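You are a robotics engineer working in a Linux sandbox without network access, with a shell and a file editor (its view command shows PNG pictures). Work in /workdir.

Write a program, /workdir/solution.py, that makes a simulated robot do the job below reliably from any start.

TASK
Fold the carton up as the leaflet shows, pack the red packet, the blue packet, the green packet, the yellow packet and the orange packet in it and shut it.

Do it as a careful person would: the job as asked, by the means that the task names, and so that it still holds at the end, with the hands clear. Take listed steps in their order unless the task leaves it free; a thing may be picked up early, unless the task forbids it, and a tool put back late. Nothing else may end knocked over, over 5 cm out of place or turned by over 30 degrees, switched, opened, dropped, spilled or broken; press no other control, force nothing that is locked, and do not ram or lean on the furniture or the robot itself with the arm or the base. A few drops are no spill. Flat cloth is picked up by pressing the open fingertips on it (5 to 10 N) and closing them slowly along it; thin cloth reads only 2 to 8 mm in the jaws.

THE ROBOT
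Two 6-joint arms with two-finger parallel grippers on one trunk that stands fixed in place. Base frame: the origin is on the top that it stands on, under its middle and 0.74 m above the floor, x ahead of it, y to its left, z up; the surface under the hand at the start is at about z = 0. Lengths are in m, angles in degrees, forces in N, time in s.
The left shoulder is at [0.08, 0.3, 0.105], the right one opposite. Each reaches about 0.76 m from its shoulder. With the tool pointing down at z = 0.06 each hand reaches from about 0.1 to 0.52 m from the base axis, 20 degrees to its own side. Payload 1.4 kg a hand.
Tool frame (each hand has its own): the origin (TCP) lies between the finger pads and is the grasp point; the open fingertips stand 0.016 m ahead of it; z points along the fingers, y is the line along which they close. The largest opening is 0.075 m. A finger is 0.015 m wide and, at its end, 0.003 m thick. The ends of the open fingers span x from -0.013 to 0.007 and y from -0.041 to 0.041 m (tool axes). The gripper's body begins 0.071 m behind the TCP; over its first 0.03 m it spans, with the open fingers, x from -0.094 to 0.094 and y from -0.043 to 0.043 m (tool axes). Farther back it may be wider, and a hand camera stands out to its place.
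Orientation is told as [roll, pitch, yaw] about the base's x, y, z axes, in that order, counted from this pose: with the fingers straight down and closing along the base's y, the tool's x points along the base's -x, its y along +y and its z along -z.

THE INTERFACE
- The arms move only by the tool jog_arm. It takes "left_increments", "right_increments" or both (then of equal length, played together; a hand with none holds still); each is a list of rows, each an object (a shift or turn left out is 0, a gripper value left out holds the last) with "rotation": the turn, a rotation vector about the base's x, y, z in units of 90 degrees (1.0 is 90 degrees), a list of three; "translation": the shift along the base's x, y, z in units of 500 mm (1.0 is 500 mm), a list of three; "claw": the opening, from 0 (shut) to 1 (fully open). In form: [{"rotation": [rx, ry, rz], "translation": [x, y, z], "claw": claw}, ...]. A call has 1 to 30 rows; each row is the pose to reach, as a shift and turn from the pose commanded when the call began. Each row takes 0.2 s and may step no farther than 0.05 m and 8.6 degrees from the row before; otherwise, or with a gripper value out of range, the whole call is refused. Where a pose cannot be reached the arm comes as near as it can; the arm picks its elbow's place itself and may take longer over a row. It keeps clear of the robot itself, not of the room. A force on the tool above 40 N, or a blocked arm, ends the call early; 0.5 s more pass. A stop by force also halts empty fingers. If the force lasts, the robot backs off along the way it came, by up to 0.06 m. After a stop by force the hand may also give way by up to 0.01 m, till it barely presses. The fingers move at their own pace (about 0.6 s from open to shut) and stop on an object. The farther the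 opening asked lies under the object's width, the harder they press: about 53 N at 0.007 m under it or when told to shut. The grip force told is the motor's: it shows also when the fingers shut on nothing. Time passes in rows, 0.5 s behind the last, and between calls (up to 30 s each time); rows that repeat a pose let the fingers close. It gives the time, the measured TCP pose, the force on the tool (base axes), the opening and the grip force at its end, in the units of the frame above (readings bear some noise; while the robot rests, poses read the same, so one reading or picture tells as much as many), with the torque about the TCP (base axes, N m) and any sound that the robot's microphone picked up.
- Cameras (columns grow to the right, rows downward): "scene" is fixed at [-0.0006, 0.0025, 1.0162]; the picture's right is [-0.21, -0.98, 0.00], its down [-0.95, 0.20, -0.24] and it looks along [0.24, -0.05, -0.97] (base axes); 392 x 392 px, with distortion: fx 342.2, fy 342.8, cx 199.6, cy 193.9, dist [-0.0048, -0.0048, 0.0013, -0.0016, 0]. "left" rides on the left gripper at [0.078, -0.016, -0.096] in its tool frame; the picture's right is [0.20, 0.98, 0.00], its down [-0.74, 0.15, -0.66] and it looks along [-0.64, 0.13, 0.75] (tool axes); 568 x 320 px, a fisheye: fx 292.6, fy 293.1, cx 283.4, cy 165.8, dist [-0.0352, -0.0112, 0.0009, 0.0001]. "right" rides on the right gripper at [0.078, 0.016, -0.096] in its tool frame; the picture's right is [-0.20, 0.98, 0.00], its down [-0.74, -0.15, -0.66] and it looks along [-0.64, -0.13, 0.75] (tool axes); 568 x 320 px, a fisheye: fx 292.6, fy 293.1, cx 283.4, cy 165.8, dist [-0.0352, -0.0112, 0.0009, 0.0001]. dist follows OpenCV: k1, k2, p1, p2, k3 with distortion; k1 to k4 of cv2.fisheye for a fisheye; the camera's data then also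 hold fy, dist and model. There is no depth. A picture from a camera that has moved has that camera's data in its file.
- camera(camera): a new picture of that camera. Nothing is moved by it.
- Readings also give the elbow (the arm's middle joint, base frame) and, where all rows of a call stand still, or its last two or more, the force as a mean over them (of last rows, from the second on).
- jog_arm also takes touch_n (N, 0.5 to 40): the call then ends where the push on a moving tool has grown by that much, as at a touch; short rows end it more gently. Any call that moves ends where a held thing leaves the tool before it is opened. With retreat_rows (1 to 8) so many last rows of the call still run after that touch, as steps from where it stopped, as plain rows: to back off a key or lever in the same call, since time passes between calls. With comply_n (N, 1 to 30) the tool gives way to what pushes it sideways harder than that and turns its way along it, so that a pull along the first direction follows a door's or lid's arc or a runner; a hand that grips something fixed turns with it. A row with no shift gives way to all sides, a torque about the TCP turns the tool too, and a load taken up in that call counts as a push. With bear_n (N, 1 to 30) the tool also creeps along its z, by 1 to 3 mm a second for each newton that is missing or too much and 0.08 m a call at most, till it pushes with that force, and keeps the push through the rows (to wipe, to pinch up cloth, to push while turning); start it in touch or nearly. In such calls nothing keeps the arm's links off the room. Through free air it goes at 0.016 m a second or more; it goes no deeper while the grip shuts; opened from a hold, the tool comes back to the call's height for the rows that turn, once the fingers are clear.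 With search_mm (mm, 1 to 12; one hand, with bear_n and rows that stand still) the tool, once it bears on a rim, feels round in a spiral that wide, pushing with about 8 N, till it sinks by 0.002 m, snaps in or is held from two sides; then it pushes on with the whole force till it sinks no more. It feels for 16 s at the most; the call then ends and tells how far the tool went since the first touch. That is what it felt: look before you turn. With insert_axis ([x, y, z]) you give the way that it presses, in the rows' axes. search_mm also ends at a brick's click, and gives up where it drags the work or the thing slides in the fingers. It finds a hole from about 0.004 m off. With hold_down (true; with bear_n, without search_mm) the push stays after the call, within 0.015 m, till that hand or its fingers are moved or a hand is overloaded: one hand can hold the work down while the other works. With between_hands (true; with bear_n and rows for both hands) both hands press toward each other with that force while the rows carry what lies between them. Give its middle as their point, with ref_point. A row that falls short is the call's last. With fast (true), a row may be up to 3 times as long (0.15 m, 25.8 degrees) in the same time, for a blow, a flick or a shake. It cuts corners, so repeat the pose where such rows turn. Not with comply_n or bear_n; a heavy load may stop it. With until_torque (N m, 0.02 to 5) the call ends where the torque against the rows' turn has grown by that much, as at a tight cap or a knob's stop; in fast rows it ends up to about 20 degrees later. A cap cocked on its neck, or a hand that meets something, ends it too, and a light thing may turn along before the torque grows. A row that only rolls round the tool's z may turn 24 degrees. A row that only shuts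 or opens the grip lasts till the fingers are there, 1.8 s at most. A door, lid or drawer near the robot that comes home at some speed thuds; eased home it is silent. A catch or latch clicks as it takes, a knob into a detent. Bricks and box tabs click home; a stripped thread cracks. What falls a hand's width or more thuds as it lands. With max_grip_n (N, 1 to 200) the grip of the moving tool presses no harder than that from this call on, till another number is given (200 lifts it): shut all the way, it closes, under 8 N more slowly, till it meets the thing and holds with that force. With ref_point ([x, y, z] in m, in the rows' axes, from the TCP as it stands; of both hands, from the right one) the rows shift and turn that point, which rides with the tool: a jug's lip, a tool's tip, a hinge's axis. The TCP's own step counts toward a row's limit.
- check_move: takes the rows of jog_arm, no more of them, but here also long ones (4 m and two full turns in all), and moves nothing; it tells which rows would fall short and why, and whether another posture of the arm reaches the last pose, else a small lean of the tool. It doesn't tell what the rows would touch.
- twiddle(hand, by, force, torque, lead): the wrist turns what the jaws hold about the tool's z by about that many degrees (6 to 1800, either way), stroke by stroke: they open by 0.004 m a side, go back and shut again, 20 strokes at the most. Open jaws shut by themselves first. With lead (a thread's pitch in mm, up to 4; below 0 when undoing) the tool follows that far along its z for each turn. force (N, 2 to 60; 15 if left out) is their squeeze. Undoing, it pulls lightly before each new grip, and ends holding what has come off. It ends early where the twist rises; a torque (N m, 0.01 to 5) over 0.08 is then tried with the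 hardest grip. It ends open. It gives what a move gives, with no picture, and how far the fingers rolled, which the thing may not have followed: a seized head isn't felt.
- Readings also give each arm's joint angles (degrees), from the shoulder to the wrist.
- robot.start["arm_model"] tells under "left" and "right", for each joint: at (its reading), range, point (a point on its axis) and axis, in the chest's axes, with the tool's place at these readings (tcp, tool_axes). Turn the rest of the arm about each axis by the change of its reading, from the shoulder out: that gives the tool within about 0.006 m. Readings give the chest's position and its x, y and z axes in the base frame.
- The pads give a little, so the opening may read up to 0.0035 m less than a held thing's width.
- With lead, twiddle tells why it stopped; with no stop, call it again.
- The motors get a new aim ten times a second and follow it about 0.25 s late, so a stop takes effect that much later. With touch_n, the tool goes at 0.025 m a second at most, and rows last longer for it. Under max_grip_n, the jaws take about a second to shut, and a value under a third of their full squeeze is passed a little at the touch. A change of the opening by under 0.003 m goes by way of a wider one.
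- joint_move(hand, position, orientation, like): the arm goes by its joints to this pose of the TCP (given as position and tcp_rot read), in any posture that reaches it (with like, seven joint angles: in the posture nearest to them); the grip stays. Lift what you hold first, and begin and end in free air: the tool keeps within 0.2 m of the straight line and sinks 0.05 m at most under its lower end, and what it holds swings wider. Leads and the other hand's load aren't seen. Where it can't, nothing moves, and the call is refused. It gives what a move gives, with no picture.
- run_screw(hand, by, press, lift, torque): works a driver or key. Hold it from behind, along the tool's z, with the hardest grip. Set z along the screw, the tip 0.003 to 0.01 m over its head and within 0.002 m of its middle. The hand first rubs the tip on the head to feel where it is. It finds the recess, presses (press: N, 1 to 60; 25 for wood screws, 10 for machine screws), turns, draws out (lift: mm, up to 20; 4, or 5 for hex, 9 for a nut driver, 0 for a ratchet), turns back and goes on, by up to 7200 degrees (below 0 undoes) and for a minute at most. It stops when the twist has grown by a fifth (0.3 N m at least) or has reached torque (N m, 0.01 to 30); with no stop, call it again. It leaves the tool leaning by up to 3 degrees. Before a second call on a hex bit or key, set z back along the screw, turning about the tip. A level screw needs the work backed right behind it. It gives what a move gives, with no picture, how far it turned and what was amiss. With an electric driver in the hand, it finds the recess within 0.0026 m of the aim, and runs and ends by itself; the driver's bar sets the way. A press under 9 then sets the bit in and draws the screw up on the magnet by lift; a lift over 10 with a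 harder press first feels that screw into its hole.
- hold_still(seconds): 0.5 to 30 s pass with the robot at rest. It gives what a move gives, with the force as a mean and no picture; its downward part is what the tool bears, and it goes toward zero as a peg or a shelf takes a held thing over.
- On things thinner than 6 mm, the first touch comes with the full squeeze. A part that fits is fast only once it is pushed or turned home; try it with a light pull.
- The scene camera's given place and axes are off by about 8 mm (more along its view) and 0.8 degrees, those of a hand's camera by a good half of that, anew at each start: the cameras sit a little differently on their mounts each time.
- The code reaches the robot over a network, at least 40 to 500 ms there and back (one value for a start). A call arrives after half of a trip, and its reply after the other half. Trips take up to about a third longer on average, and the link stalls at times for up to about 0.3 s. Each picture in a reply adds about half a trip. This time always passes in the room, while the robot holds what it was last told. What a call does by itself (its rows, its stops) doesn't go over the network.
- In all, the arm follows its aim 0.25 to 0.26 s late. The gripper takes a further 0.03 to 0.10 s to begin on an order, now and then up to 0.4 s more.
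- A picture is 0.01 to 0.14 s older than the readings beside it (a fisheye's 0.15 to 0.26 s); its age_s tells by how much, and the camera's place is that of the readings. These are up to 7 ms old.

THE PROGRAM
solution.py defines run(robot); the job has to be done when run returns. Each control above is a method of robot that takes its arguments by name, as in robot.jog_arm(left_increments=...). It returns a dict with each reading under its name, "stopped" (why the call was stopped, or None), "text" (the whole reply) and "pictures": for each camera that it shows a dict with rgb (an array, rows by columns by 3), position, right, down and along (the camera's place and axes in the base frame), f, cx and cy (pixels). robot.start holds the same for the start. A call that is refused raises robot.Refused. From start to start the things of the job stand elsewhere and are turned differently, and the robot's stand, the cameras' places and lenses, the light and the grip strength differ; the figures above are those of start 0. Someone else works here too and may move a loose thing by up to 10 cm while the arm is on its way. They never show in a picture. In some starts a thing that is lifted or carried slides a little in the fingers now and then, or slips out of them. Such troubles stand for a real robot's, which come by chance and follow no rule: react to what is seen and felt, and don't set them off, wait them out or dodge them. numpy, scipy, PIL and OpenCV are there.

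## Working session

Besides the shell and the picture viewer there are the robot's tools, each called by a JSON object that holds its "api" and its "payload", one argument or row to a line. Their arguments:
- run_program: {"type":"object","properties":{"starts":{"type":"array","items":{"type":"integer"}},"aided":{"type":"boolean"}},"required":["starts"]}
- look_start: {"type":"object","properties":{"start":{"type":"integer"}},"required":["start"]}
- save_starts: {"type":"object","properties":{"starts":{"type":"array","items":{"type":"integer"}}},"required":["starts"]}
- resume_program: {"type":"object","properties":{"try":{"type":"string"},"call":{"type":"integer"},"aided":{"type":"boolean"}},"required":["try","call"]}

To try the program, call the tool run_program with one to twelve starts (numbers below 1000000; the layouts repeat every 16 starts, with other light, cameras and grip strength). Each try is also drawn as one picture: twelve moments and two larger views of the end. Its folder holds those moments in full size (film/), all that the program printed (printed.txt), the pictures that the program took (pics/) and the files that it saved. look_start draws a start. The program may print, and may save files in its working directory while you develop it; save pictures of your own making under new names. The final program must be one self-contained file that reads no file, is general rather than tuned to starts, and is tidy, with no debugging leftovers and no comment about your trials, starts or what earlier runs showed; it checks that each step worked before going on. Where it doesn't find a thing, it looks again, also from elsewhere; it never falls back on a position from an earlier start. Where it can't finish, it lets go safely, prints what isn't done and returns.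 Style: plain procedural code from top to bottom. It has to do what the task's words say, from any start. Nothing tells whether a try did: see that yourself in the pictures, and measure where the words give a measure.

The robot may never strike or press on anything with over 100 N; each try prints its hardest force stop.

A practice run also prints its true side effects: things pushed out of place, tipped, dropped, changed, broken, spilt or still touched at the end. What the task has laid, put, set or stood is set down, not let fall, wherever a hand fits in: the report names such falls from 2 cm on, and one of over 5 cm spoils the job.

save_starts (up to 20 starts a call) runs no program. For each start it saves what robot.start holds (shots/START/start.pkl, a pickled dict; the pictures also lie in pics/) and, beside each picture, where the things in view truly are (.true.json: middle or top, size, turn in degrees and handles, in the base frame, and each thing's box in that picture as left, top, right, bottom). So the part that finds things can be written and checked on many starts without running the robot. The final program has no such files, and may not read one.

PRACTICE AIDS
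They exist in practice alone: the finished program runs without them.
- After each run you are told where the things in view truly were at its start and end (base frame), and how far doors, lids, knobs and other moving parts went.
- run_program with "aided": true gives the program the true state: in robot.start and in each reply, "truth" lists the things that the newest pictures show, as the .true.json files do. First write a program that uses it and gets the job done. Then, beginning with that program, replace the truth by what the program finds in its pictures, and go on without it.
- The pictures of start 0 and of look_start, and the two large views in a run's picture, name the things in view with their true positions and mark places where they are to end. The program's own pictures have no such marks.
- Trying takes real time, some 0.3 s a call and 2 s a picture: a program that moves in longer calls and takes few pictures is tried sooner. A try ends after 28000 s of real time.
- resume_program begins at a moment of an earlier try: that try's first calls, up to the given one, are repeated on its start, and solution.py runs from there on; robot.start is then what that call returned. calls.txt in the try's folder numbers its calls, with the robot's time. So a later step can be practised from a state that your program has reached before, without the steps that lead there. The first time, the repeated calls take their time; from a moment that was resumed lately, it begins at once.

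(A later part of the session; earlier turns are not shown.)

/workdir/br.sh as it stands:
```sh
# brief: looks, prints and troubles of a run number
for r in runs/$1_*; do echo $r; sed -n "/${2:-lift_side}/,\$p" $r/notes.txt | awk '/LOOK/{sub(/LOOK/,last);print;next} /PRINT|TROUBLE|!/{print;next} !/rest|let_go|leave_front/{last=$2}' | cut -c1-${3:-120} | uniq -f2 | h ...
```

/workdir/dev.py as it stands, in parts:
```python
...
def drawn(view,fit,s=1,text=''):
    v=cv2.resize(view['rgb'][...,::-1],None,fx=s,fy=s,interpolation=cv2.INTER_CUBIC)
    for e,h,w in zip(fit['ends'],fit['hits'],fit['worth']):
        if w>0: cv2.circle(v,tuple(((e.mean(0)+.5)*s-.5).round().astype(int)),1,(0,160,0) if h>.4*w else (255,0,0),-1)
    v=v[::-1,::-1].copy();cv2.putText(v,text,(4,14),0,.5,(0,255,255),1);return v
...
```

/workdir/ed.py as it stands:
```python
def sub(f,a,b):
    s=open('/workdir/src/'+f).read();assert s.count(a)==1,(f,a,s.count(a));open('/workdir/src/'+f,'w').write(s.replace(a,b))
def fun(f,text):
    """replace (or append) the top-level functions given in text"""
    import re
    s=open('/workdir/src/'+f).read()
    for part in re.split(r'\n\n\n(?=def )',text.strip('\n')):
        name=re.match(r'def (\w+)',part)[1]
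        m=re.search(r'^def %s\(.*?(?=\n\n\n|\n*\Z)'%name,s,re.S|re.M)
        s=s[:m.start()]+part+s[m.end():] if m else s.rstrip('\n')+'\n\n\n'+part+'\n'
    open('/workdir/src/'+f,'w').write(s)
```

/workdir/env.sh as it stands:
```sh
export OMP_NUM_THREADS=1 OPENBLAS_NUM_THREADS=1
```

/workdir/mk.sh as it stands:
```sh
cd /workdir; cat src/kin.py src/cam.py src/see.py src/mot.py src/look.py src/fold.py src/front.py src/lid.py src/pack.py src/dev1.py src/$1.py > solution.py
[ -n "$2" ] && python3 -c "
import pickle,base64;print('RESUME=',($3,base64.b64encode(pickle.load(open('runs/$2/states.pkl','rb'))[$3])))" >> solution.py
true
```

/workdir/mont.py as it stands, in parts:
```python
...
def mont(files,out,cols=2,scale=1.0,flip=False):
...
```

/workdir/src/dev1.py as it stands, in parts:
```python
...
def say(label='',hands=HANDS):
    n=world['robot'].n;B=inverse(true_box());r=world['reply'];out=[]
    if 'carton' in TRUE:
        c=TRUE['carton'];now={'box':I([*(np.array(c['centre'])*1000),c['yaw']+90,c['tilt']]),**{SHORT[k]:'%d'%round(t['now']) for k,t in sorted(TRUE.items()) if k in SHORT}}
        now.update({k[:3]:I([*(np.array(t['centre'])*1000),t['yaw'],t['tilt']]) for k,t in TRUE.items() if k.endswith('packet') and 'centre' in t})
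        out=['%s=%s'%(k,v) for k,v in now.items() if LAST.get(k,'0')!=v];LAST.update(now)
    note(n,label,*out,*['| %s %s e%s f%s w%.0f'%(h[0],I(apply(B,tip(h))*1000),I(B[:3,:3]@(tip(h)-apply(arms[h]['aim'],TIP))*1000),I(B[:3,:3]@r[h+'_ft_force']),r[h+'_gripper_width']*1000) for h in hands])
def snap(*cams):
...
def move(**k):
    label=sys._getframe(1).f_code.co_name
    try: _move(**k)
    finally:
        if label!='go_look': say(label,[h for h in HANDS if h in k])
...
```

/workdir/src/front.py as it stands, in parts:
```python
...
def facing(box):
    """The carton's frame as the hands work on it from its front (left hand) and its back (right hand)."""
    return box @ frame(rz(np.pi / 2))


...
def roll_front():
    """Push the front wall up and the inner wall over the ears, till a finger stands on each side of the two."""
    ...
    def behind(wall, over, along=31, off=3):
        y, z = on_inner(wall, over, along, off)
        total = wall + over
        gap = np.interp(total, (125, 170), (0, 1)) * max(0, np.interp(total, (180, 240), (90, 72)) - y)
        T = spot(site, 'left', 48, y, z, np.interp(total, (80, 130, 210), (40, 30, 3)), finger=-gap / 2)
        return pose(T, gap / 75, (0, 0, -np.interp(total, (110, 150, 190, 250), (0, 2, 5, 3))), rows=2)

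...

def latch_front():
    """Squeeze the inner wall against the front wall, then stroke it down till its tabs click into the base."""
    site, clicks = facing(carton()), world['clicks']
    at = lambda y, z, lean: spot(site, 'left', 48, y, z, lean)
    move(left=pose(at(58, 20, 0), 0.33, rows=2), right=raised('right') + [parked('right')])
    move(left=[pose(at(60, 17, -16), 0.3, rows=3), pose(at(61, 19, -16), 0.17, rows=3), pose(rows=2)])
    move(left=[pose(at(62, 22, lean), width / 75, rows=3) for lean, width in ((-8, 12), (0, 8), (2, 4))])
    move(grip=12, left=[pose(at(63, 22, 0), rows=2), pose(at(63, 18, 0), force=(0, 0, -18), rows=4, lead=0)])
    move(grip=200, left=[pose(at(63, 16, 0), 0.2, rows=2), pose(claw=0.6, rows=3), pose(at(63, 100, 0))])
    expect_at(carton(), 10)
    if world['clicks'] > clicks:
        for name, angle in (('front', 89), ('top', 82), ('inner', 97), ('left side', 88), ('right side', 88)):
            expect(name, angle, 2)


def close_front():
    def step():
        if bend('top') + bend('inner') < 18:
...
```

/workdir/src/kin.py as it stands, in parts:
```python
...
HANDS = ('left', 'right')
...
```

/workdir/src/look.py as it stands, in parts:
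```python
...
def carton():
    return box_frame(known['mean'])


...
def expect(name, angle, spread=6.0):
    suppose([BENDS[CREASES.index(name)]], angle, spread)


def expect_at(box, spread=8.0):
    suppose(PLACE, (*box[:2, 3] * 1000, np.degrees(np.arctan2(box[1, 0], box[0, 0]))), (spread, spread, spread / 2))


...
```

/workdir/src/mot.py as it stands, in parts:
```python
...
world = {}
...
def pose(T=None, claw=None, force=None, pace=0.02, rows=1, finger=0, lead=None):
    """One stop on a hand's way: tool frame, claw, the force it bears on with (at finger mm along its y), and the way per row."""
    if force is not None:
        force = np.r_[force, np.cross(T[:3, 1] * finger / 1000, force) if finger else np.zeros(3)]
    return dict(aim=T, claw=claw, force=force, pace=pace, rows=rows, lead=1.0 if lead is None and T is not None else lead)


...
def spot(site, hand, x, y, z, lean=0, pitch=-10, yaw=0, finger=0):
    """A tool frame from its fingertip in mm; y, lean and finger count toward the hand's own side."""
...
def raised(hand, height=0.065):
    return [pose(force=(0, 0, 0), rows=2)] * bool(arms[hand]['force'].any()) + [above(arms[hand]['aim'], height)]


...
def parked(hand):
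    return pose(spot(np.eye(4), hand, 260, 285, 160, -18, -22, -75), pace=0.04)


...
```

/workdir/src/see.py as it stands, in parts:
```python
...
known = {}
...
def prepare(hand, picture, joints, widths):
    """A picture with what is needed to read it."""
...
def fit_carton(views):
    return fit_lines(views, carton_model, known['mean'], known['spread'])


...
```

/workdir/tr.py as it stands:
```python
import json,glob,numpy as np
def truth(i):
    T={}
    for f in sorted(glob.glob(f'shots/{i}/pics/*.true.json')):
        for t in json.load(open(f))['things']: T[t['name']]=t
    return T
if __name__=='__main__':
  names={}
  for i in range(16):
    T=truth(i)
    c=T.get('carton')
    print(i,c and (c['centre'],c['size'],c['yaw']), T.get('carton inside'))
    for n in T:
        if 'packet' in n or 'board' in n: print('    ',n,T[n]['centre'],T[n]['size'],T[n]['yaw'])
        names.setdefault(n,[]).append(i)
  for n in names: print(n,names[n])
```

{"api": "run_program", "payload": {
  "starts": [3,7,9,12],
  "aided": true
}}

```text
start 3: the program ran to its end; ended at 613 s after 212 calls; force stops 0; side effects: none; picture: runs/055_start3/film.png
truly, at the start (base frame, m): carton middle [0.185, 0.024, 0.002], turned -78.0 degrees; red packet middle [0.404, 0.298, 0.019], turned -106.0 degrees; blue packet middle [0.368, 0.371, 0.018], turned -106.0 degrees; green packet middle [0.298, 0.329, 0.019], turned -106.0 degrees; yellow packet middle [0.288, -0.279, 0.018], turned -33.0 degrees; orange packet middle [0.277, -0.368, 0.018], turned -33.0 degrees; left order board middle [0.36, 0.342, 0.005], turned 164.0 degrees; right order board middle [0.282, -0.324, 0.005], turned -123.0 degrees; carton left lid wing middle [0.334, 0.167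, 0.002], turned to 0.0 degrees (shut 90.0, open 0.0); carton left back ear middle [0.247, 0.159, 0.002], turned to 0.0 degrees (shut 90.0, open 0.0); carton lid flap middle [0.432, 0.076, 0.002], turned to 0.0 degrees (shut 90.0, open 0.0); carton lid middle [0.354, 0.06, 0.002], turned to -0.0 degrees (shut 90.0, open 0.0); carton right back ear middle [0.296, -0.074, 0.002], turned to 0.0 degrees (shut 90.0, open 0.0); carton right lid wing middle [0.379, -0.046, 0.002], turned to 0.0 degrees (shut 90.0, open 0.0); carton right side middle [0.209, -0.093, 0.002], turned to 0.0 degrees (shut 90.0, open 0.0); carton back wall middle [0.272, 0.042, 0.002], turned to -0.0 degrees (shut 90.0, open 0.0)
truly, at the end (base frame, m): carton middle [0.279, 0.019, 0.002], turned 163.0 degrees; red packet middle [0.404, 0.298, 0.019], turned -106.0 degrees; carton inside top [0.279, 0.017, 0.003], turned 163.0 degrees; blue packet middle [0.368, 0.371, 0.018], turned -106.0 degrees; green packet middle [0.298, 0.329, 0.019], turned -106.0 degrees; yellow packet middle [0.284, -0.287, 0.018], turned -27.0 degrees; orange packet middle [0.277, -0.368, 0.018], turned -33.0 degrees; carton wall top middle [0.297, 0.08, 0.047], turned to 78.7 degrees (shut 90.0, open 0.0); carton front wall middle [0.298, 0.083, 0.024], turned to 89.5 degrees (shut 90.0, open 0.0); carton inner wall middle [0.296, 0.076, 0.026], turned to 100.2 degrees (shut 90.0, open 0.0); carton lid flap middle [0.217, -0.192, 0.091], turned to 61.1 degrees (shut 90.0, open 0.0); right order board middle [0.282, -0.324, 0.005], turned -123.0 degrees; carton left lid wing middle [0.322, -0.159, 0.063], turned to 90.5 degrees (shut 90.0, open 0.0); carton left side middle [0.372, -0.009, 0.024], turned to 88.7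 degrees (shut 90.0, open 0.0); carton right side middle [0.186, 0.047, 0.024], turned to 88.7 degrees (shut 90.0, open 0.0); carton lid middle [0.233, -0.137, 0.047], turned to -0.4 degrees (shut 90.0, open 0.0)
truly, parts that move: carton left lid wing turns from 90 (shut) to 0 (open) degrees: 0 at the start, 0 to 157.4 on the way, 90.5 at the end; carton left back ear turns from 90 (shut) to 0 (open) degrees: 0 at the start, -24.3 to 151.5 on the way, 86.8 at the end; carton lid flap turns from 90 (shut) to 0 (open) degrees: 0 at the start, -18.3 to 108.6 on the way, 61.1 at the end; carton lid turns from 90 (shut) to 0 (open) degrees: -0 at the start, -0.4 to 12.3 on the way, -0.4 at the end; carton right back ear turns from 90 (shut) to 0 (open) degrees: 0 at the start, -24.2 to 153.3 on the way, 87.9 at the end; carton right lid wing turns from 90 (shut) to 0 (open) degrees: 0 at the start, 0 to 151.4 on the way, 86.9 at the end; carton right side turns from 90 (shut) to 0 (open) degrees: 0 at the start, 0 to 144.9 on the way, 88.7 at the end; carton back wall turns from 90 (shut) to 0 (open) degrees: -0 at the start, -0.9 to 42.6 on the way, 42.6 at the end

start 7: the program ran to its end; ended at 621 s after 236 calls; force stops 1, the hardest at 40 N; side effects: none; picture: runs/055_start7/film.png
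truly, at the start (base frame, m): carton middle [0.213, -0.088, 0.002], turned -56.0 degrees; red packet middle [0.311, 0.195, 0.019], turned -168.0 degrees; carton inside top [0.214, -0.087, 0.003], turned -56.0 degrees; blue packet middle [0.358, 0.261, 0.018], turned -168.0 degrees; green packet middle [0.288, 0.303, 0.019], turned -168.0 degrees; yellow packet middle [0.37, -0.449, 0.018], turned -115.0 degrees; orange packet middle [0.281, -0.452, 0.018], turned -115.0 degrees; left order board middle [0.329, 0.255, 0.005], turned 102.0 degrees; right order board middle [0.326, -0.451, 0.005], turned 155.0 degrees; carton left lid wing middle [0.299, 0.1, 0.002], turned to 0.0 degrees (shut 90.0, open 0.0); carton lid flap middle [0.423, 0.053, 0.002], turned to 0.0 degrees (shut 90.0, open 0.0); carton right front ear middle [0.203, -0.238, 0.002], turned to -0.0 degrees (shut 90.0, open 0.0); orange t-shirt middle [0.411, 0.579, 0.035], its own corners (two of the hem, then the upper outer ends) [[0.383, 0.545, 0.006], [0.394, 0.603, 0.005], [0.379, 0.665, 0.005], [0.448, 0.531, 0.005]], the middle of its top edge [0.427, 0.635, 0.026], 20% lying open; blue washing tub middle [0.4, 0.58, 0.035], turned -90.0 degrees; carton lid middle [0.357, 0.008, 0.002], turned to -0.0 degrees (shut 90.0, open 0.0); carton left back ear middle [0.22, 0.06, 0.002], turned to 0.0 degrees (shut 90.0, open 0.0)
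truly, at the end (base frame, m): carton middle [0.261, 0.014, 0.002], turned -176.0 degrees; red packet middle [0.311, 0.195, 0.019], turned -168.0 degrees; carton inside top [0.261, 0.013, 0.003], turned -176.0 degrees; blue packet middle [0.358, 0.261, 0.018], turned -168.0 degrees; green packet middle [0.288, 0.303, 0.019], turned -168.0 degrees; yellow packet middle [0.37, -0.449, 0.018], turned -115.0 degrees; orange packet middle [0.281, -0.452, 0.018], turned -115.0 degrees; carton inner wall middle [0.255, 0.11, 0.036], turned to 62.5 degrees (shut 90.0, open 0.0); carton left front ear middle [0.328, 0.083, 0.028], turned to 88.0 degrees (shut 90.0, open 0.0); carton wall top middle [0.254, 0.125, 0.017], turned to 56.9 degrees (shut 90.0, open 0.0); carton front wall middle [0.256, 0.102, 0.008], turned to 16.1 degrees (shut 90.0, open 0.0); carton left side middle [0.361, 0.021, 0.024], turned to 82.5 degrees (shut 90.0, open 0.0); carton lid flap middle [0.278, -0.238, 0.002], turned to 0.7 degrees (shut 90.0, open 0.0); carton right front ear middle [0.183, 0.073, 0.03], turned to 89.0 degrees (shut 90.0, open 0.0); left order board middle [0.329, 0.255, 0.005], turned 102.0 degrees; carton left back ear middle [0.34, -0.045, 0.027], turned to 87.4 degrees (shut 90.0, open 0.0)
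truly, parts that move: carton left lid wing turns from 90 (shut) to 0 (open) degrees: 0 at the start, 0 to 0.6 on the way, 0.5 at the end; carton lid flap turns from 90 (shut) to 0 (open) degrees: 0 at the start, 0 to 0.7 on the way, 0.7 at the end; carton right front ear turns from 90 (shut) to 0 (open) degrees: -0 at the start, -27.1 to 154.7 on the way, 89 at the end; carton lid turns from 90 (shut) to 0 (open) degrees: -0 at the start, -0.1 to 0.2 on the way, -0.1 at the end; carton left back ear turns from 90 (shut) to 0 (open) degrees: 0 at the start, -27.9 to 154.2 on the way, 87.4 at the end; carton left side turns from 90 (shut) to 0 (open) degrees: 0 at the start, 0 to 146.5 on the way, 82.5 at the end; carton right side turns from 90 (shut) to 0 (open) degrees: 0 at the start, 0 to 145.9 on the way, 76 at the end; carton back wall turns from 90 (shut) to 0 (open) degrees: -0 at the start, -0.9 to 5.4 on the way, -0.8 at the end

start 9: the program ran to its end; ended at 685 s after 235 calls; force stops 1, the hardest at 40 N; side effects: none; picture: runs/055_start9/film.png
truly, at the start (base frame, m): carton middle [0.186, 0.096, 0.002], turned -120.0 degrees; red packet middle [0.124, 0.522, 0.019], turned 98.0 degrees; blue packet middle [0.187, 0.471, 0.018], turned 98.0 degrees; green packet middle [0.232, 0.538, 0.019], turned 98.0 degrees; yellow packet middle [0.326, -0.287, 0.018], turned 130.0 degrees; orange packet middle [0.361, -0.204, 0.018], turned 130.0 degrees; right order board middle [0.344, -0.246, 0.005], turned 40.0 degrees; carton left back ear middle [0.322, 0.156, 0.002], turned to 0.0 degrees (shut 90.0, open 0.0); carton leaflet middle [0.616, 0.262, 0.133], turned -82.0 degrees; carton left side middle [0.245, 0.2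, 0.002], turned to 0.0 degrees (shut 90.0, open 0.0); carton left lid wing middle [0.393, 0.104, 0.002], turned to 0.0 degrees (shut 90.0, open 0.0); carton left front ear middle [0.165, 0.245, 0.002], turned to -0.0 degrees (shut 90.0, open 0.0); carton right lid wing middle [0.286, -0.085, 0.002], turned to 0.0 degrees (shut 90.0, open 0.0); carton lid flap middle [0.406, -0.028, 0.002], turned to 0.0 degrees (shut 90.0, open 0.0); carton back wall middle [0.264, 0.052, 0.002], turned to -0.0 degrees (shut 90.0, open 0.0); carton lid middle [0.337, 0.011, 0.002], turned to -0.0 degrees (shut 90.0, open 0.0)
truly, at the end (base frame, m): carton middle [0.272, 0.022, 0.002], turned 163.0 degrees; red packet middle [0.124, 0.522, 0.019], turned 98.0 degrees; carton inside top [0.271, 0.02, 0.003], turned 163.0 degrees; blue packet middle [0.187, 0.471, 0.018], turned 98.0 degrees; green packet middle [0.232, 0.538, 0.019], turned 98.0 degrees; yellow packet middle [0.311, -0.307, 0.018], turned 157.0 degrees; orange packet middle [0.365, -0.235, 0.018], turned 131.0 degrees; carton wall top middle [0.29, 0.083, 0.047], turned to 80.3 degrees (shut 90.0, open 0.0); carton front wall middle [0.291, 0.086, 0.024], turned to 89.4 degrees (shut 90.0, open 0.0); carton inner wall middle [0.289, 0.079, 0.026], turned to 98.7 degrees (shut 90.0, open 0.0); carton lid flap middle [0.208, -0.189, 0.091], turned to 61.2 degrees (shut 90.0, open 0.0); carton left lid wing middle [0.314, -0.157, 0.063], turned to 90.9 degrees (shut 90.0, open 0.0); carton left side middle [0.365, -0.006, 0.024], turned to 88.9 degrees (shut 90.0, open 0.0); right order board middle [0.347, -0.255, 0.005], turned 39.0 degrees; carton right side middle [0.179, 0.05, 0.024], turned to 89.1 degrees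 (shut 90.0, open 0.0); carton lid middle [0.225, -0.135, 0.047], turned to -0.2 degrees (shut 90.0, open 0.0)
truly, parts that move: carton left back ear turns from 90 (shut) to 0 (open) degrees: 0 at the start, -24.8 to 151.8 on the way, 86.5 at the end; carton left side turns from 90 (shut) to 0 (open) degrees: 0 at the start, 0 to 145 on the way, 88.9 at the end; carton left lid wing turns from 90 (shut) to 0 (open) degrees: 0 at the start, 0 to 158.5 on the way, 90.9 at the end; carton left front ear turns from 90 (shut) to 0 (open) degrees: -0 at the start, -24.8 to 153.4 on the way, 89.6 at the end; carton right lid wing turns from 90 (shut) to 0 (open) degrees: 0 at the start, 0 to 153.7 on the way, 88.1 at the end; carton lid flap turns from 90 (shut) to 0 (open) degrees: 0 at the start, -18.9 to 108.8 on the way, 61.2 at the end; carton back wall turns from 90 (shut) to 0 (open) degrees: -0 at the start, -1 to 9.2 on the way, 9.1 at the end; carton lid turns from 90 (shut) to 0 (open) degrees: -0 at the start, -0.2 to 11.9 on the way, -0.2 at the end

start 12: the program ran to its end; ended at 504 s after 162 calls; force stops 0; side effects: spares box front is still touched; spares box roll is still touched; spares box inner is still touched; spares box lid is still touched; spares box flap is still touched; picture: runs/055_start12/film.png
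truly, at the start (base frame, m): carton middle [0.163, 0.011, 0.002], turned -101.0 degrees; red packet middle [0.307, 0.41, 0.019], turned -23.0 degrees; blue packet middle [0.231, 0.383, 0.018], turned -23.0 degrees; green packet middle [0.264, 0.309, 0.019], turned -23.0 degrees; yellow packet middle [0.248, -0.343, 0.018], turned 118.0 degrees; orange packet middle [0.299, -0.27, 0.018], turned 118.0 degrees; right order board middle [0.273, -0.306, 0.005], turned 28.0 degrees; left order board middle [0.258, 0.371, 0.005], turned -113.0 degrees; carton right lid wing middle [0.317, -0.128, 0.002], turned to 0.0 degrees (shut 90.0, open 0.0); carton left lid wing middle [0.356, 0.085, 0.002], turned to 0.0 degrees (shut 90.0, open 0.0); carton left back ear middle [0.272, 0.111, 0.002], turned to 0.0 degrees (shut 90.0, open 0.0); carton right back ear middle [0.229, -0.122, 0.002], turned to 0.0 degrees (shut 90.0, open 0.0); carton lid flap middle [0.412, -0.035, 0.002], turned to 0.0 degrees (shut 90.0, open 0.0); carton left side middle [0.185, 0.128, 0.002], turned to 0.0 degrees (shut 90.0, open 0.0); carton leaflet middle [0.562, -0.045, 0.133], turned -100.0 degrees; carton lid middle [0.334, -0.021, 0.002], turned to -0.0 degrees (shut 90.0, open 0.0)
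truly, at the end (base frame, m): carton middle [0.27, 0.065, 0.141], turned 112.0 degrees; red packet middle [0.307, 0.41, 0.019], turned -23.0 degrees; carton inside top [0.268, 0.065, 0.141], turned 112.0 degrees; blue packet middle [0.231, 0.383, 0.018], turned -23.0 degrees; green packet middle [0.264, 0.309, 0.019], turned -23.0 degrees; yellow packet middle [0.248, -0.343, 0.018], turned 118.0 degrees; orange packet middle [0.299, -0.274, 0.018], turned 120.0 degrees; carton front wall middle [0.31, 0.113, 0.172], turned to 90.7 degrees (shut 90.0, open 0.0); carton inner wall middle [0.302, 0.112, 0.173], turned to 124.0 degrees (shut 90.0, open 0.0); carton wall top middle [0.294, 0.124, 0.187], turned to 52.1 degrees (shut 90.0, open 0.0); carton left side middle [0.283, 0.012, 0.223], turned to 91.1 degrees (shut 90.0, open 0.0); carton left back ear middle [0.226, -0.008, 0.19], turned to 87.3 degrees (shut 90.0, open 0.0); carton right side middle [0.232, 0.14, 0.089], turned to 91.1 degrees (shut 90.0, open 0.0); carton back wall middle [0.198, 0.016, 0.121], turned to 7.1 degrees (shut 90.0, open 0.0); carton right back ear middle [0.189, 0.086, 0.091], turned to 87.7 degrees (shut 90.0, open 0.0); right order board middle [0.273, -0.306, 0.005], turned 28.0 degrees
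truly, parts that move: carton right lid wing turns from 90 (shut) to 0 (open) degrees: 0 at the start, 0 to 0.2 on the way, 0.2 at the end; carton left lid wing turns from 90 (shut) to 0 (open) degrees: 0 at the start, 0 to 0.2 on the way, 0.2 at the end; carton left back ear turns from 90 (shut) to 0 (open) degrees: 0 at the start, -24.9 to 152.9 on the way, 87.3 at the end; carton right back ear turns from 90 (shut) to 0 (open) degrees: 0 at the start, -1.4 to 153.4 on the way, 87.7 at the end; carton lid flap turns from 90 (shut) to 0 (open) degrees: 0 at the start, 0 to 0.3 on the way, 0.3 at the end; carton left side turns from 90 (shut) to 0 (open) degrees: 0 at the start, 0 to 145.1 on the way, 91.1 at the end; carton lid turns from 90 (shut) to 0 (open) degrees: -0 at the start, -0.1 to 4.6 on the way, 3.5 at the end; carton back wall turns from 90 (shut) to 0 (open) degrees: -0 at the start, -14.7 to 9 on the way, 7.1 at the end
```

```bash
cd /workdir; for s in 3 7; do sed -n '/lift_side/,$p' runs/055_start$s/notes.txt | awk '/LOOK/{sub(/LOOK/,last);print;next} /PRINT|TROUBLE|!/{print;next} !/rest|let_go|leave_front/{last=$2}' | cut -c1-110 | uniq -f2; done
```

```text
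48 fold_side l 0.71 181,21,-2 err -8,2,0 LS=84(+0) 1s
64 fold_side r 0.74 183,25,-1 err -6,1,1 RS=85(+1) 1s
74 fold_ear l 0.69 182,25,-1 err -7,1,1 LB=84(-3) 1s
84 fold_ear l 0.70 184,26,-1 err -6,2,1 LF=87(+0) 1s
94 fold_ear r 0.72 185,26,-2 err -5,2,0 RB=87(-1) 1s
104 fold_ear r 0.70 186,24,-1 err -4,0,1 RF=88(-1) 1s
114 swing_box l 0.41 235,-11,-92 err -7,2,0 F=21(-2) 34s
123 crease_top l 0.49 234,-6,-92 err -9,7,0 F=6(-13) T=48(+9) I=12(+10) 9s
   ! 133 jog_arm heard: click, click
137 latch_front l 0.46 234,-10,-92 err -8,3,0 F=84(-6) I=98(+0) LF=84(-5) RF=84(-5) 1s
150 raise_back l 0.68 261,3,-87 err -8,0,1 B=44 RF=84(-6) 1s
163 fold_wing l 0.67 269,18,-108 err -8,0,0 RF=84(-6) RW=89 1s
175 fold_wing l 0.65 271,19,-107 err -7,0,1 P=0(+7) RF=83(-7) LW=87(-3) 1s
186 fold_flap l 0.50 270,16,-107 err -8,1,0 P=-31(-92) RF=82(-7) 8s
PRINT folding the flap: the right arm does not reach [-58. -37.  58.  90.  72. -67.]
194 fold_flap l 0.49 270,18,-107 err -8,1,0 P=-31(-92) RF=82(-7) 9s
PRINT folding the flap: the right arm does not reach [-64. -35.  61.  96.  73. -73.]
202 fold_flap l 0.50 271,19,-107 err -7,1,0 P=-31(-92) RF=82(-8) 1s
PRINT folding the flap: the right arm does not reach [-64. -35.  61.  96.  73. -73.]
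210 fold_flap l 0.50 271,20,-106 err -8,1,1 P=-31(-92) RF=82(-8) 1s
TROUBLE folding the flap did not work
PRINT raising the left side wall: the edge slipped off the finger
50 lift_side l 0.76 179,-34,1 err -5,0,0 LS=6(+0) 1s
66 fold_side l 0.74 180,-37,1 err -5,0,0 LS=85(+1) 1s
PRINT raising the right side wall: the edge slipped off the finger
79 lift_side r 0.74 179,-29,1 err -6,2,0 RS=7(+0) 1s
   ! 83 jog_arm stopped in row 4 (left hand): the force on the tool passed its limit at 40 N (the readings are
PRINT raising the right side wall: stopped in row 4 (left hand): the force on the tool passed its limit at 40 
90 lift_side r 0.74 180,-26,1 err -5,0,0 RS=7(+0) 1s
106 fold_side r 0.72 180,-22,2 err -5,0,0 RS=81(-3) 1s
116 fold_ear l 0.71 182,-21,2 err -3,0,0 LB=87(-2) 1s
126 fold_ear l 0.71 182,-18,2 err -2,0,-1 LF=88(-1) 1s
136 fold_ear r 0.68 181,-18,2 err -3,1,-1 RB=88(+0) 1s
146 fold_ear r 0.66 183,-19,2 err -2,0,-1 RF=91(+2) 1s
156 swing_box l 0.69 236,-7,-92 err -5,0,0 F=23(+1) 9s
165 crease_top l 0.65 236,-8,-92 err -5,-1,0 F=21(+3) T=34(-5) 16s
   ! 172 jog_arm stopped in row 2 (left hand): the held thing left the tool
191 latch_front l 0.70 226,3,-93 err -4,0,0 F=50(-2) T=66(+11) I=53(-9) 1s
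204 latch_front l 0.66 231,-14,-92 err -5,0,0 F=38(-2) T=63(+10) I=43(-7) LF=88(+18) 1s
   ! 213 jog_arm stopped in row 7 (left hand): the held thing left the tool
220 latch_front l 0.69 248,1,-89 err -7,-1,-1 F=15(+0) I=70(+8) 10s
234 latch_front l 0.68 254,12,-87 err -7,-2,-1 F=16(+0) T=51(-6) I=71(+9) 10s
TROUBLE locking the front wall did not work
```

```bash
cd /workdir && for s in 9 12; do sed -n '/lift_side/,$p' runs/055_start$s/notes.txt | awk '/LOOK/{sub(/LOOK/,last);print;next} /PRINT|TROUBLE|!/{print;next} !/rest|let_go|leave_front/{last=$2}' | cut -c1-110 | uniq -f2; done
```

```text
PRINT raising the left side wall: the edge slipped off the finger
50 lift_side l 0.71 181,21,-1 err -4,-4,0 LS=6(-1) 1s
66 fold_side l 0.69 183,16,-1 err -2,-3,1 LS=84(+0) 1s
   ! 70 jog_arm stopped in row 4 (left hand): the force on the tool passed its limit at 40 N (the readings are
PRINT raising the right side wall: stopped in row 4 (left hand): the force on the tool passed its limit at 40 
77 lift_side r 0.68 186,23,-1 err 0,-3,1 RS=0(+0) 1s
93 fold_side r 0.69 187,27,-1 err 1,-3,0 RS=86(+2) 1s
   ! 97 jog_arm stopped in row 25 (left hand): the held thing left the tool
105 fold_ear l 0.68 184,26,0 err -2,-4,1 LB=83(-4) 1s
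115 fold_ear l 0.70 186,28,-1 err -1,-2,0 LF=88(+0) 1s
125 fold_ear r 0.68 188,26,-2 err 1,-2,0 RB=86(-2) 1s
135 fold_ear r 0.68 189,25,-2 err 2,-3,0 RF=88(-1) 1s
145 swing_box l 0.38 238,-5,-92 err 0,0,0 F=19(-3) 35s
154 crease_top l 0.43 241,-3,-90 err 0,-2,1 F=14(-4) T=38(-3) 8s
   ! 164 jog_arm heard: click, click
168 latch_front l 0.41 242,-3,-90 err -1,-4,0 F=84(-6) I=99(+0) 26s
181 raise_back l 0.66 259,1,-88 err -1,-5,0 F=85(-4) B=45 1s
194 fold_wing l 0.68 270,20,-108 err 0,-5,0 RW=90 1s
206 fold_wing l 0.70 273,20,-107 err 1,-5,0 P=0(+7) LW=88(-2) 1s
217 fold_flap l 0.46 270,16,-107 err -2,-6,0 P=-22(-83) 8s
PRINT folding the flap: the right arm does not reach [-61. -61.  60.  90.  73. -32.]
225 fold_flap l 0.48 271,16,-107 err -1,-6,0 P=-21(-83) 8s
PRINT folding the flap: the right arm does not reach [-61. -61.  60.  90.  73. -32.]
233 fold_flap l 0.49 269,17,-107 err -3,-5,0 P=108(+47) 8s
48 fold_side l 0.75 182,-16,1 err -5,-2,1 LS=85(+1) 1s
PRINT raising the right side wall: the edge slipped off the finger
61 lift_side r 0.75 182,-7,1 err -5,-2,0 RS=10(+1) 1s
PRINT raising the right side wall: the edge slipped off the finger
74 lift_side r 0.74 182,-2,1 err -5,0,0 RS=79(+1) 7s
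84 fold_ear l 0.71 182,-3,2 err -5,-2,1 LB=85(-4) 1s
94 fold_ear l 0.70 184,-3,2 err -3,-2,1 LF=89(+1) 1s
104 fold_ear r 0.72 186,-5,1 err -1,-1,0 RB=88(-1) 1s
114 fold_ear r 0.71 188,-6,1 err 0,-2,0 RF=86(-2) 1s
124 swing_box l 0.44 234,-10,-92 err -5,0,1 F=21(-4) 8s
   ! 128 jog_arm stopped in row 13 (left hand): the held thing left the tool
136 crease_top l 0.44 237,-8,-91 err -5,-2,1 F=17(-2) T=35(-5) RF=82(-5) 16s
   ! 143 jog_arm stopped in row 14 (left hand): the held thing left the tool
   ! 147 jog_arm stopped in row 9 (left hand): the held thing left the tool
156 latch_front l LOST 237,-8,-91 err 43,-70,40 F=55(-32) T=55(+56) I=40(-91) B=0(+15) RS=79(-8) LF=84(-5) RF=
159 latch_front l LOST 237,-8,-91 err -31,-78,64 F=55(-36) T=55(+21) I=40(-91) B=0(+11) LS=85(-5) RS=79(-11) 2
162 latch_front l LOST 237,-8,-91 err -33,-73,67 F=55(-36) I=40(-85) B=0(-7) LS=85(-6) RS=79(-12) 26s
TROUBLE the carton is not to be seen
```

```bash
cd /workdir && awk '$1+0>=166&&$1+0<=189' runs/055_start7/notes.txt | cut -c1-190; sed -n '168,189p' runs/055_start7/calls.txt | cut -c1-60 | tr '\n' ';'; echo; echo;  awk '$1+0>=137&&$1+0<=154' runs/055_start12/notes.txt | cut -c1-190; echo; awk '$1+0>=126&&$1+0<=135' runs/055_start3/notes.txt | cut -c1-190;  echo; awk '$1+0>=157&&$1+0<=166' runs/055_start9/notes.txt | cut -c1-190; . ./env.sh; cat > t30.py <<'E'
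from dev import *
def pair(run,n):
    L=[l for l in pickle.load(open(f'runs/{run}/log.pkl','rb')) if l[4] in (n-1,n)];known.update(pickle.loads(L[0][5])[0]);return [view_of(l) for l in L]
if __name__=='__main__':
    ims=[]
    for a in sys.argv[1:]:
        if '_' in a: run=a;ST=pickle.load(open(f'runs/{run}/states.pkl','rb'));continue
        V=pair(run,int(a));known.update(pickle.loads(ST[min(int(a),max(ST))])[0]);ims+=drawn_all(V,fit_carton(V),float(os.environ.get("S",1)))
    mont(ims,"v/m.png",2)
E
cat >> dev.py <<'E'
def view_of(l): return dict(prepare(l[0],l[1],{h:l[2][h]['read'] for h in HANDS},{h:l[2][h]['width'] for h in HANDS}),arms=l[2],truth=l[3],n=l[4])
def drawn_all(V,fit,s=1):
    cut=np.cumsum([len(e) for e in fit['ends']])
    return [drawn(v,dict(ends=e,hits=h,worth=w),s,str(v['n'])+v['hand']) for v,e,h,w in zip(V,fit['ends'],np.split(fit['hits'],cut),np.split(fit['worth'],cut))]
E
S=1.3 python3 t30.py 055_start3 186 123
```

```text
169 roll_front box=242,-6,1,268,0 | l -136,43,43 e0,0,0 f-1,1,2 w0 | r 55,-32,-2 e5,-11,-7 f-6,-3,22 w0
170 roll_front box=242,-7,1,268,0 F=88 I=39 LF=90 LS=90 RS=90 T=97 | l -49,43,25 e7,0,4 f1,-1,6 w31
171 rest I=42
178 latch_front box=242,-6,2,268,0 I=52 RF=90 | l -51,44,22 e5,2,2 f-4,-3,0 w25 | r 279,28,162 e0,0,2 f-1,1,-2 w0
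179 latch_front box=244,-18,8,266,5 B=5 F=91 I=98 LB=88 LF=92 LS=89 RF=92 RS=89 T=72 | l -56,43,35 e16,5,16 f-1,0,3 w15
180 latch_front box=240,-5,3,268,1 B=0 F=90 I=112 LF=90 LS=88 RF=90 RS=88 T=68 | l -59,46,24 e0,2,2 f3,3,1 w8
181 latch_front box=241,-4,2,268,0 | l -59,44,21 e0,1,3 f1,2,21 w8
182 latch_front box=247,15,73,269,13 B=-1 F=82 I=68 LF=89 RF=89 T=59 | l -40,39,101 e-1,0,1 f-1,0,-3 w45
168 458.8 s jog_arm;169 459.6 s jog_arm;170 464.9 s jog_arm;171 466.4 s hold_still;172 467.5 s jog_arm;173 468.3 s joint_move;174 469.6 s joint_move;175 470.6 s jog_arm;176 471.5 s joint_move;177 472.8 s joint_move;178 476.8 s jog_arm;179 479.3 s jog_arm;180 481.9 s jog_arm;181 483.9 s jog_arm;182 486.9 s jog_arm;183 488.0 s jog_arm;184 488.8 s joint_move;185 489.6 s joint_move;186 490.7 s jog_arm;187 492.1 s joint_move;188 492.9 s joint_move;189 495.7 s jog_arm;

140 roll_front box=243,-5,1,269,0 B=6 L=4 | l -137,40,39 e0,-1,-1 f-2,0,2 w0 | r 59,-26,-5 e8,-5,-10 f-2,1,21 w0
141 roll_front box=243,-6,1,269,0 F=87 I=36 LF=90 LS=88 RS=92 T=78 | l -50,41,38 e6,0,17 f-3,-1,19 w33
142 rest I=38
146 latch_front box=243,-6,3,268,1 B=4 I=65 LF=89 RF=89 RS=88 T=77 ora=299,-272,18,119,0 | l -55,41,33 e2,1,13 f-2,-1,6 w24 | r 278,26,161 e0,0,1 f-2,0,-2 w0
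150 latch_front box=245,-12,3,268,1 F=89 I=102 LF=90 RF=90 T=70 ora=299,-273,18,120,0 | l -60,41,38 e6,3,19 f0,0,1 w14
151 latch_front box=245,-8,4,269,2 F=90 I=112 T=68 ora=299,-274,18,120,0 | l -62,42,30 e1,3,8 f3,1,5 w8
152 latch_front box=245,-8,3,269,1 | l -61,40,27 e2,0,9 f0,-1,22 w8
153 latch_front box=256,14,71,269,17 B=0 F=82 I=74 LF=89 LS=87 RF=89 RS=87 T=52 | l -41,29,99 e1,1,-1 f0,1,-3 w45

127 roll_front box=244,-13,1,268,0 B=6 L=4 yel=285,-281,18,-30,2 | l -142,37,36 e0,-2,-1 f-1,0,2 w0 | r 47,-34,-3 e6,-9,-8 f-3,-1,20 w0
128 roll_front box=244,-13,1,267,0 F=83 I=23 LF=91 LS=90 RS=92 T=89 yel=285,-281,18,-30,0 | l -56,37,40 e8,-1,19 f-1,-2,19 w32
129 rest I=24
130 latch_front box=244,-13,2,267,0 F=84 I=44 LF=89 LS=89 RF=95 T=80 | l -58,37,39 e8,0,19 f-5,-3,8 w26 | r 271,29,161 e1,-1,1 f-2,0,-3 w0
131 latch_front box=244,-15,3,267,1 F=91 I=85 LF=92 LS=90 RF=92 RS=90 T=79 yel=284,-282,18,-29,0 | l -59,38,36 e11,0,17 f0,1,4 w16
132 latch_front box=243,-14,6,267,4 F=90 I=112 LF=90 LS=88 RF=90 RS=88 T=68 yel=284,-283,18,-29,0 | l -65,39,33 e5,1,11 f3,2,6 w8
133 latch_front box=244,-14,4,267,2 I=99 LS=89 RS=89 T=82 | l -65,38,24 e6,1,6 f1,-1,18 w10
134 latch_front box=242,-13,4,268,2 F=89 I=98 T=81 yel=284,-287,18,-27,0 | l -69,41,100 e0,1,0 f0,1,-2 w45

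158 roll_front box=243,0,1,269,0 B=9 L=5 ora=366,-220,18,130,0 | l -136,44,38 e2,0,0 f-1,0,2 w0 | r 58,-22,-6 e7,-6,-11 f-3,0,20 w0
159 roll_front F=88 I=43 LF=90 LS=90 RS=90 T=97 | l -47,45,21 e9,0,0 f1,0,5 w31
160 rest
161 latch_front box=244,1,3,270,1 I=53 RF=90 T=98 ora=366,-220,18,130,5 | l -49,45,22 e5,0,2 f-3,-2,-1 w25 | r 286,15,160 e0,-1,0 f-2,0,-2 w0
162 latch_front box=246,-8,8,268,6 F=91 I=93 LB=86 LF=92 LS=89 RF=92 T=74 yel=311,-307,18,157,0 ora=365,-230,18,131,0 | l -52,43,35 e16,2,16 f0,1,4 w16
163 latch_front box=243,2,4,270,2 F=90 I=112 LF=90 RF=90 RS=89 T=68 ora=366,-230,18,131,0 | l -57,47,23 e0,1,1 f4,2,2 w9
164 latch_front box=244,2,3,270,1 I=100 T=80 | l -56,45,19 e2,0,1 f0,0,17 w9
165 latch_front box=243,1,4,-90,2 F=89 I=99 ora=365,-235,18,131,0 | l -60,48,101 e0,2,1 f0,1,-3 w45
```

View /workdir/v/m.png

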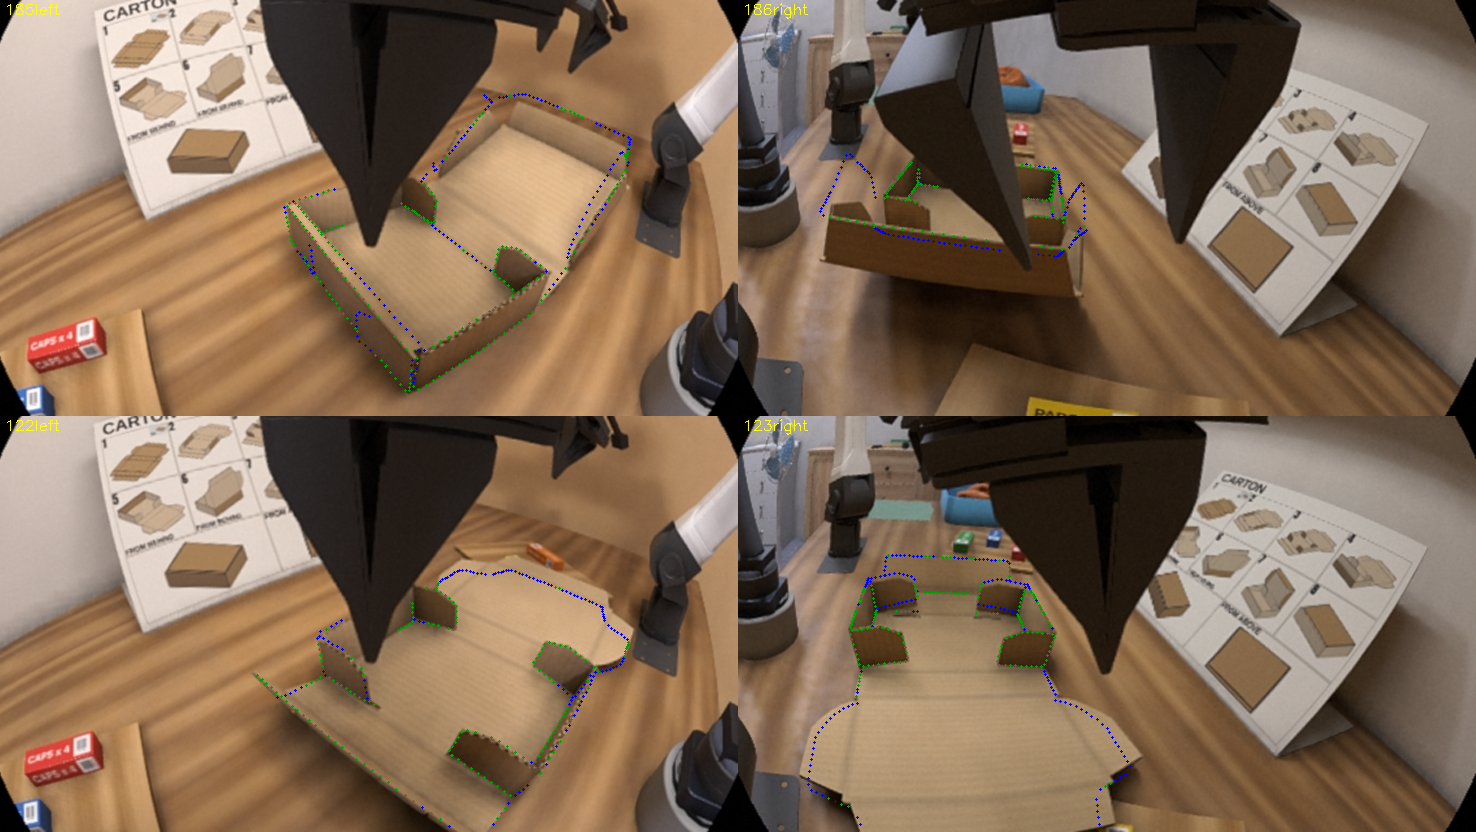

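```bash
cd /workdir && . ./env.sh && python3 - <<'E'
from ed import *
sub('front.py',"np.interp(total, (180, 240), (90, 72))","np.interp(total, (208, 240), (96, 78))")
fun('front.py','''
def latch_front():
    """Squeeze the inner wall against the front wall, then rock the grip inward, which drives the tabs down into the base."""
    site, clicks = facing(carton()), world['clicks']
    at = lambda y, z, lean, gap, down=2, rows=3: pose(spot(site, 'left', 48, y, z, lean), gap / 75, (0, 0, -down), rows=rows)
    move(left=at(58, 20, 0, 28), right=raised('right') + [parked('right')])
    move(left=[at(60, 18, -10, 22), at(62, 18, -10, 15)])
    for gap in (7, 6, 8, 5):
        move(left=[at(63, 19, -3, 12), at(64, 20, 4, 12), at(64, 20, 4, gap)])
        move(left=[at(64, 20, 2, gap, 10, 2), at(65, 18, -12, gap + 3.5, 16, 5)])
        if world['clicks'] > clicks:
            for name, angle in (('front', 89), ('top', 81), ('inner', 99), ('left side', 89), ('right side', 89)):
                expect(name, angle, 1)
            break
    move(left=[at(63, 18, -4, 18, 0), at(66, 20, 0, 75, 0, 5), at(66, 80, 0, 75, 0)])
    expect_at(carton(), 10)
''')
sub('dev1.py',"w%.0f'%(h[0]","w%.0f/%.0f'%(h[0]")
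sub('dev1.py',"r[h+'_gripper_width']*1000) for","r[h+'_gripper_width']*1000,r[h+'_gripper_force']) for")
E
cat > src/e26.py <<'E'
def main():
    roll_front();latch_front()
E
sh mk.sh e26 055_start12 138
```

```text
(no output)
```

{"api": "resume_program", "payload": {
  "try": "055_start12",
  "call": 138,
  "aided": true
}}

```text
start 12: the program ran to its end; ended at 454 s after 20 calls; force stops 0; side effects: none; picture: runs/056_start12/film.png
truly, at the start (base frame, m): carton middle [0.163, 0.011, 0.002], turned -101.0 degrees; red packet middle [0.307, 0.41, 0.019], turned -23.0 degrees; blue packet middle [0.231, 0.383, 0.018], turned -23.0 degrees; green packet middle [0.264, 0.309, 0.019], turned -23.0 degrees; yellow packet middle [0.248, -0.343, 0.018], turned 118.0 degrees; orange packet middle [0.299, -0.27, 0.018], turned 118.0 degrees; right order board middle [0.273, -0.306, 0.005], turned 28.0 degrees; left order board middle [0.258, 0.371, 0.005], turned -113.0 degrees; carton right lid wing middle [0.317, -0.128, 0.002], turned to 0.0 degrees (shut 90.0, open 0.0); carton left lid wing middle [0.356, 0.085, 0.002], turned to 0.0 degrees (shut 90.0, open 0.0); carton left back ear middle [0.272, 0.111, 0.002], turned to 0.0 degrees (shut 90.0, open 0.0); carton right back ear middle [0.229, -0.122, 0.002], turned to 0.0 degrees (shut 90.0, open 0.0); carton lid flap middle [0.412, -0.035, 0.002], turned to 0.0 degrees (shut 90.0, open 0.0); carton left side middle [0.185, 0.128, 0.002], turned to 0.0 degrees (shut 90.0, open 0.0); carton leaflet middle [0.562, -0.045, 0.133], turned -100.0 degrees; carton lid middle [0.334, -0.021, 0.002], turned to -0.0 degrees (shut 90.0, open 0.0)
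truly, at the end (base frame, m): carton middle [0.247, -0.003, 0.004], turned 179.0 degrees; red packet middle [0.307, 0.41, 0.019], turned -23.0 degrees; carton inside top [0.247, -0.005, 0.005], turned 179.0 degrees; blue packet middle [0.231, 0.383, 0.018], turned -23.0 degrees; green packet middle [0.264, 0.309, 0.019], turned -23.0 degrees; yellow packet middle [0.248, -0.343, 0.018], turned 118.0 degrees; orange packet middle [0.305, -0.304, 0.018], turned 121.0 degrees; carton wall top middle [0.247, 0.061, 0.047], turned to 80.4 degrees (shut 90.0, open 0.0); carton left front ear middle [0.316, 0.06, 0.025], turned to 89.6 degrees (shut 90.0, open 0.0); carton inner wall middle [0.247, 0.057, 0.026], turned to 98.6 degrees (shut 90.0, open 0.0); carton front wall middle [0.247, 0.064, 0.024], turned to 89.4 degrees (shut 90.0, open 0.0); carton left side middle [0.344, -0.004, 0.026], turned to 88.9 degrees (shut 90.0, open 0.0); carton right front ear middle [0.179, 0.062, 0.025], turned to 89.6 degrees (shut 90.0, open 0.0); carton left back ear middle [0.317, -0.068, 0.028], turned to 87.5 degrees (shut 90.0, open 0.0); carton lid flap middle [0.243, -0.255, 0.026], turned to 0.3 degrees (shut 90.0, open 0.0); carton right side middle [0.15, -0.001, 0.026], turned to 88.9 degrees (shut 90.0, open 0.0)
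truly, parts that move: carton right lid wing turns from 90 (shut) to 0 (open) degrees: 0 at the start, 0 to 0.2 on the way, 0.2 at the end; carton left lid wing turns from 90 (shut) to 0 (open) degrees: 0 at the start, 0 to 0.2 on the way, 0.2 at the end; carton left back ear turns from 90 (shut) to 0 (open) degrees: 0 at the start, -24.9 to 152.9 on the way, 87.5 at the end; carton right back ear turns from 90 (shut) to 0 (open) degrees: 0 at the start, -1.4 to 153.4 on the way, 88.9 at the end; carton lid flap turns from 90 (shut) to 0 (open) degrees: 0 at the start, 0 to 0.3 on the way, 0.3 at the end; carton left side turns from 90 (shut) to 0 (open) degrees: 0 at the start, 0 to 145.1 on the way, 88.9 at the end; carton lid turns from 90 (shut) to 0 (open) degrees: -0 at the start, -0.1 to 4.6 on the way, 4.5 at the end; carton back wall turns from 90 (shut) to 0 (open) degrees: -0 at the start, -1 to 7 on the way, 5.2 at the end
```

```bash
cd /workdir; cut -c1-190 runs/056*/notes.txt
```

```text
143 roll_front box=243,-5,1,268,0 B=6 F=19 I=1 LB=88 LF=87 LS=84 L=4 RB=89 RF=87 RS=78 red=307,410,19,-23,0 blu=231,383,18,-23,0 gre=264,309,19,-23,0 yel=248,-343,18,118,0 ora=300,-271,18,11
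144 roll_front box=243,-6,1,268,0 F=86 I=21 LF=89 LS=89 RS=92 ora=299,-271,18,119,0 | l -48,40,38 e12,0,16 f-1,0,17 w39/12
145 rest I=22
146 latch_front box=243,-5,2,269,0 F=88 I=44 LF=90 LS=90 RF=90 RS=90 | l -52,41,26 e4,-1,6 f-3,-1,4 w28/2 | r 279,22,160 e-1,1,0 f-2,1,-2 w0/45
147 latch_front box=243,-11,3,267,1 B=7 F=91 I=87 LF=92 LS=89 RF=92 RS=89 ora=298,-274,18,120,0 | l -57,40,29 e10,1,11 f2,1,4 w17/18
   ! 148 jog_arm stopped in row 6 (left hand): the held thing left the tool
151 latch_front box=241,0,4,269,2 B=2 F=90 I=110 LF=90 LS=88 RF=90 RS=88 ora=299,-277,18,120,0 | l -60,41,17 e-4,-3,-3 f4,3,1 w9/21
152 latch_front box=241,-12,2,268,1 B=6 F=91 I=102 LS=89 RS=89 ora=300,-284,18,121,0 | l -62,37,7 e9,-5,-11 f-8,-3,9 w13/28
   ! 153 jog_arm stopped in row 5 (left hand): the held thing left the tool
156 latch_front box=245,0,4,269,2 B=3 F=90 ora=301,-286,18,120,0 | l -61,37,15 e-5,-3,-5 f3,3,0 w9/39
   ! 157 jog_arm heard: click, click
157 latch_front box=250,-23,2,269,0 B=5 F=91 I=100 ora=305,-304,18,121,0 | l -62,33,5 e18,-1,-13 f-5,-3,8 w13/30
158 latch_front box=247,-3,4,269,2 F=89 I=99 | l -61,40,82 e1,2,2 f0,-1,-2 w75/0
```

```bash
cd /workdir && . ./env.sh && python3 - <<'E'
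from ed import *
fun('mot.py','''
def pose(T=None, claw=None, force=None, pace=0.02, rows=1, finger=0, lead=None, torque=(0, 0, 0)):
    """One stop on a hand's way: tool frame, claw, the force it bears on with (at finger mm along its y), and the way per row."""
    if force is not None:
        force = np.r_[force, np.cross(T[:3, 1] * finger / 1000, force) if finger else torque]
    return dict(aim=T, claw=claw, force=force, pace=pace, rows=rows, lead=1.0 if lead is None and T is not None else lead)
''')
fun('front.py','''
def latch_front():
    """Squeeze the inner wall against the front wall, then rock the grip inward, which drives the tabs down into the base."""
    box, clicks = carton(), world['clicks']

    def at(y, z, lean, gap, down=2, twist=0, rows=3):
        return pose(spot(facing(box), 'left', 48, y, z, lean), gap / 75, (0, 0, -down), rows=rows, torque=twist * box[:3, 1])

    move(left=at(58, 20, 0, 28), right=raised('right') + [parked('right')])
    move(left=[at(60, 18, -10, 22, 2, 0.2), at(62, 19, -10, 15, 2, 0.4)])
    for gap in (6, 5, 4, 5):
        move(left=[at(63, 22, -3, 12), at(64, 24, 3, 11), at(64, 24, 3, gap, 2, -0.2)])
        move(left=[at(64, 23, 0, gap, 10, 0.3, 2), at(65, 22, -12, gap + 2.5, 16, 0.8, 5)])
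        if world['clicks'] > clicks:
            for name, angle in (('front', 89), ('top', 81), ('inner', 99), ('left side', 89), ('right side', 89)):
                expect(name, angle, 1)
            break
    move(left=[at(63, 20, -4, 18, 0), at(66, 20, 0, 75, 0, rows=5), at(66, 80, 0, 75, 0)])
    expect_at(box, 10)
''')
E
cat > src/e26.py <<'E'
_m2=move
def move(**k):
    if sys._getframe(1).f_code.co_name=='roll_front' and 'right' not in k:
        w=k['left']
        for part in (w[:-6],*[[p] for p in w[-6:]]): _m2(left=part)
    else: _m2(**k)
def main():
    roll_front();latch_front()
E
sh mk.sh e26 055_start12 138
```

```text
(no output)
```

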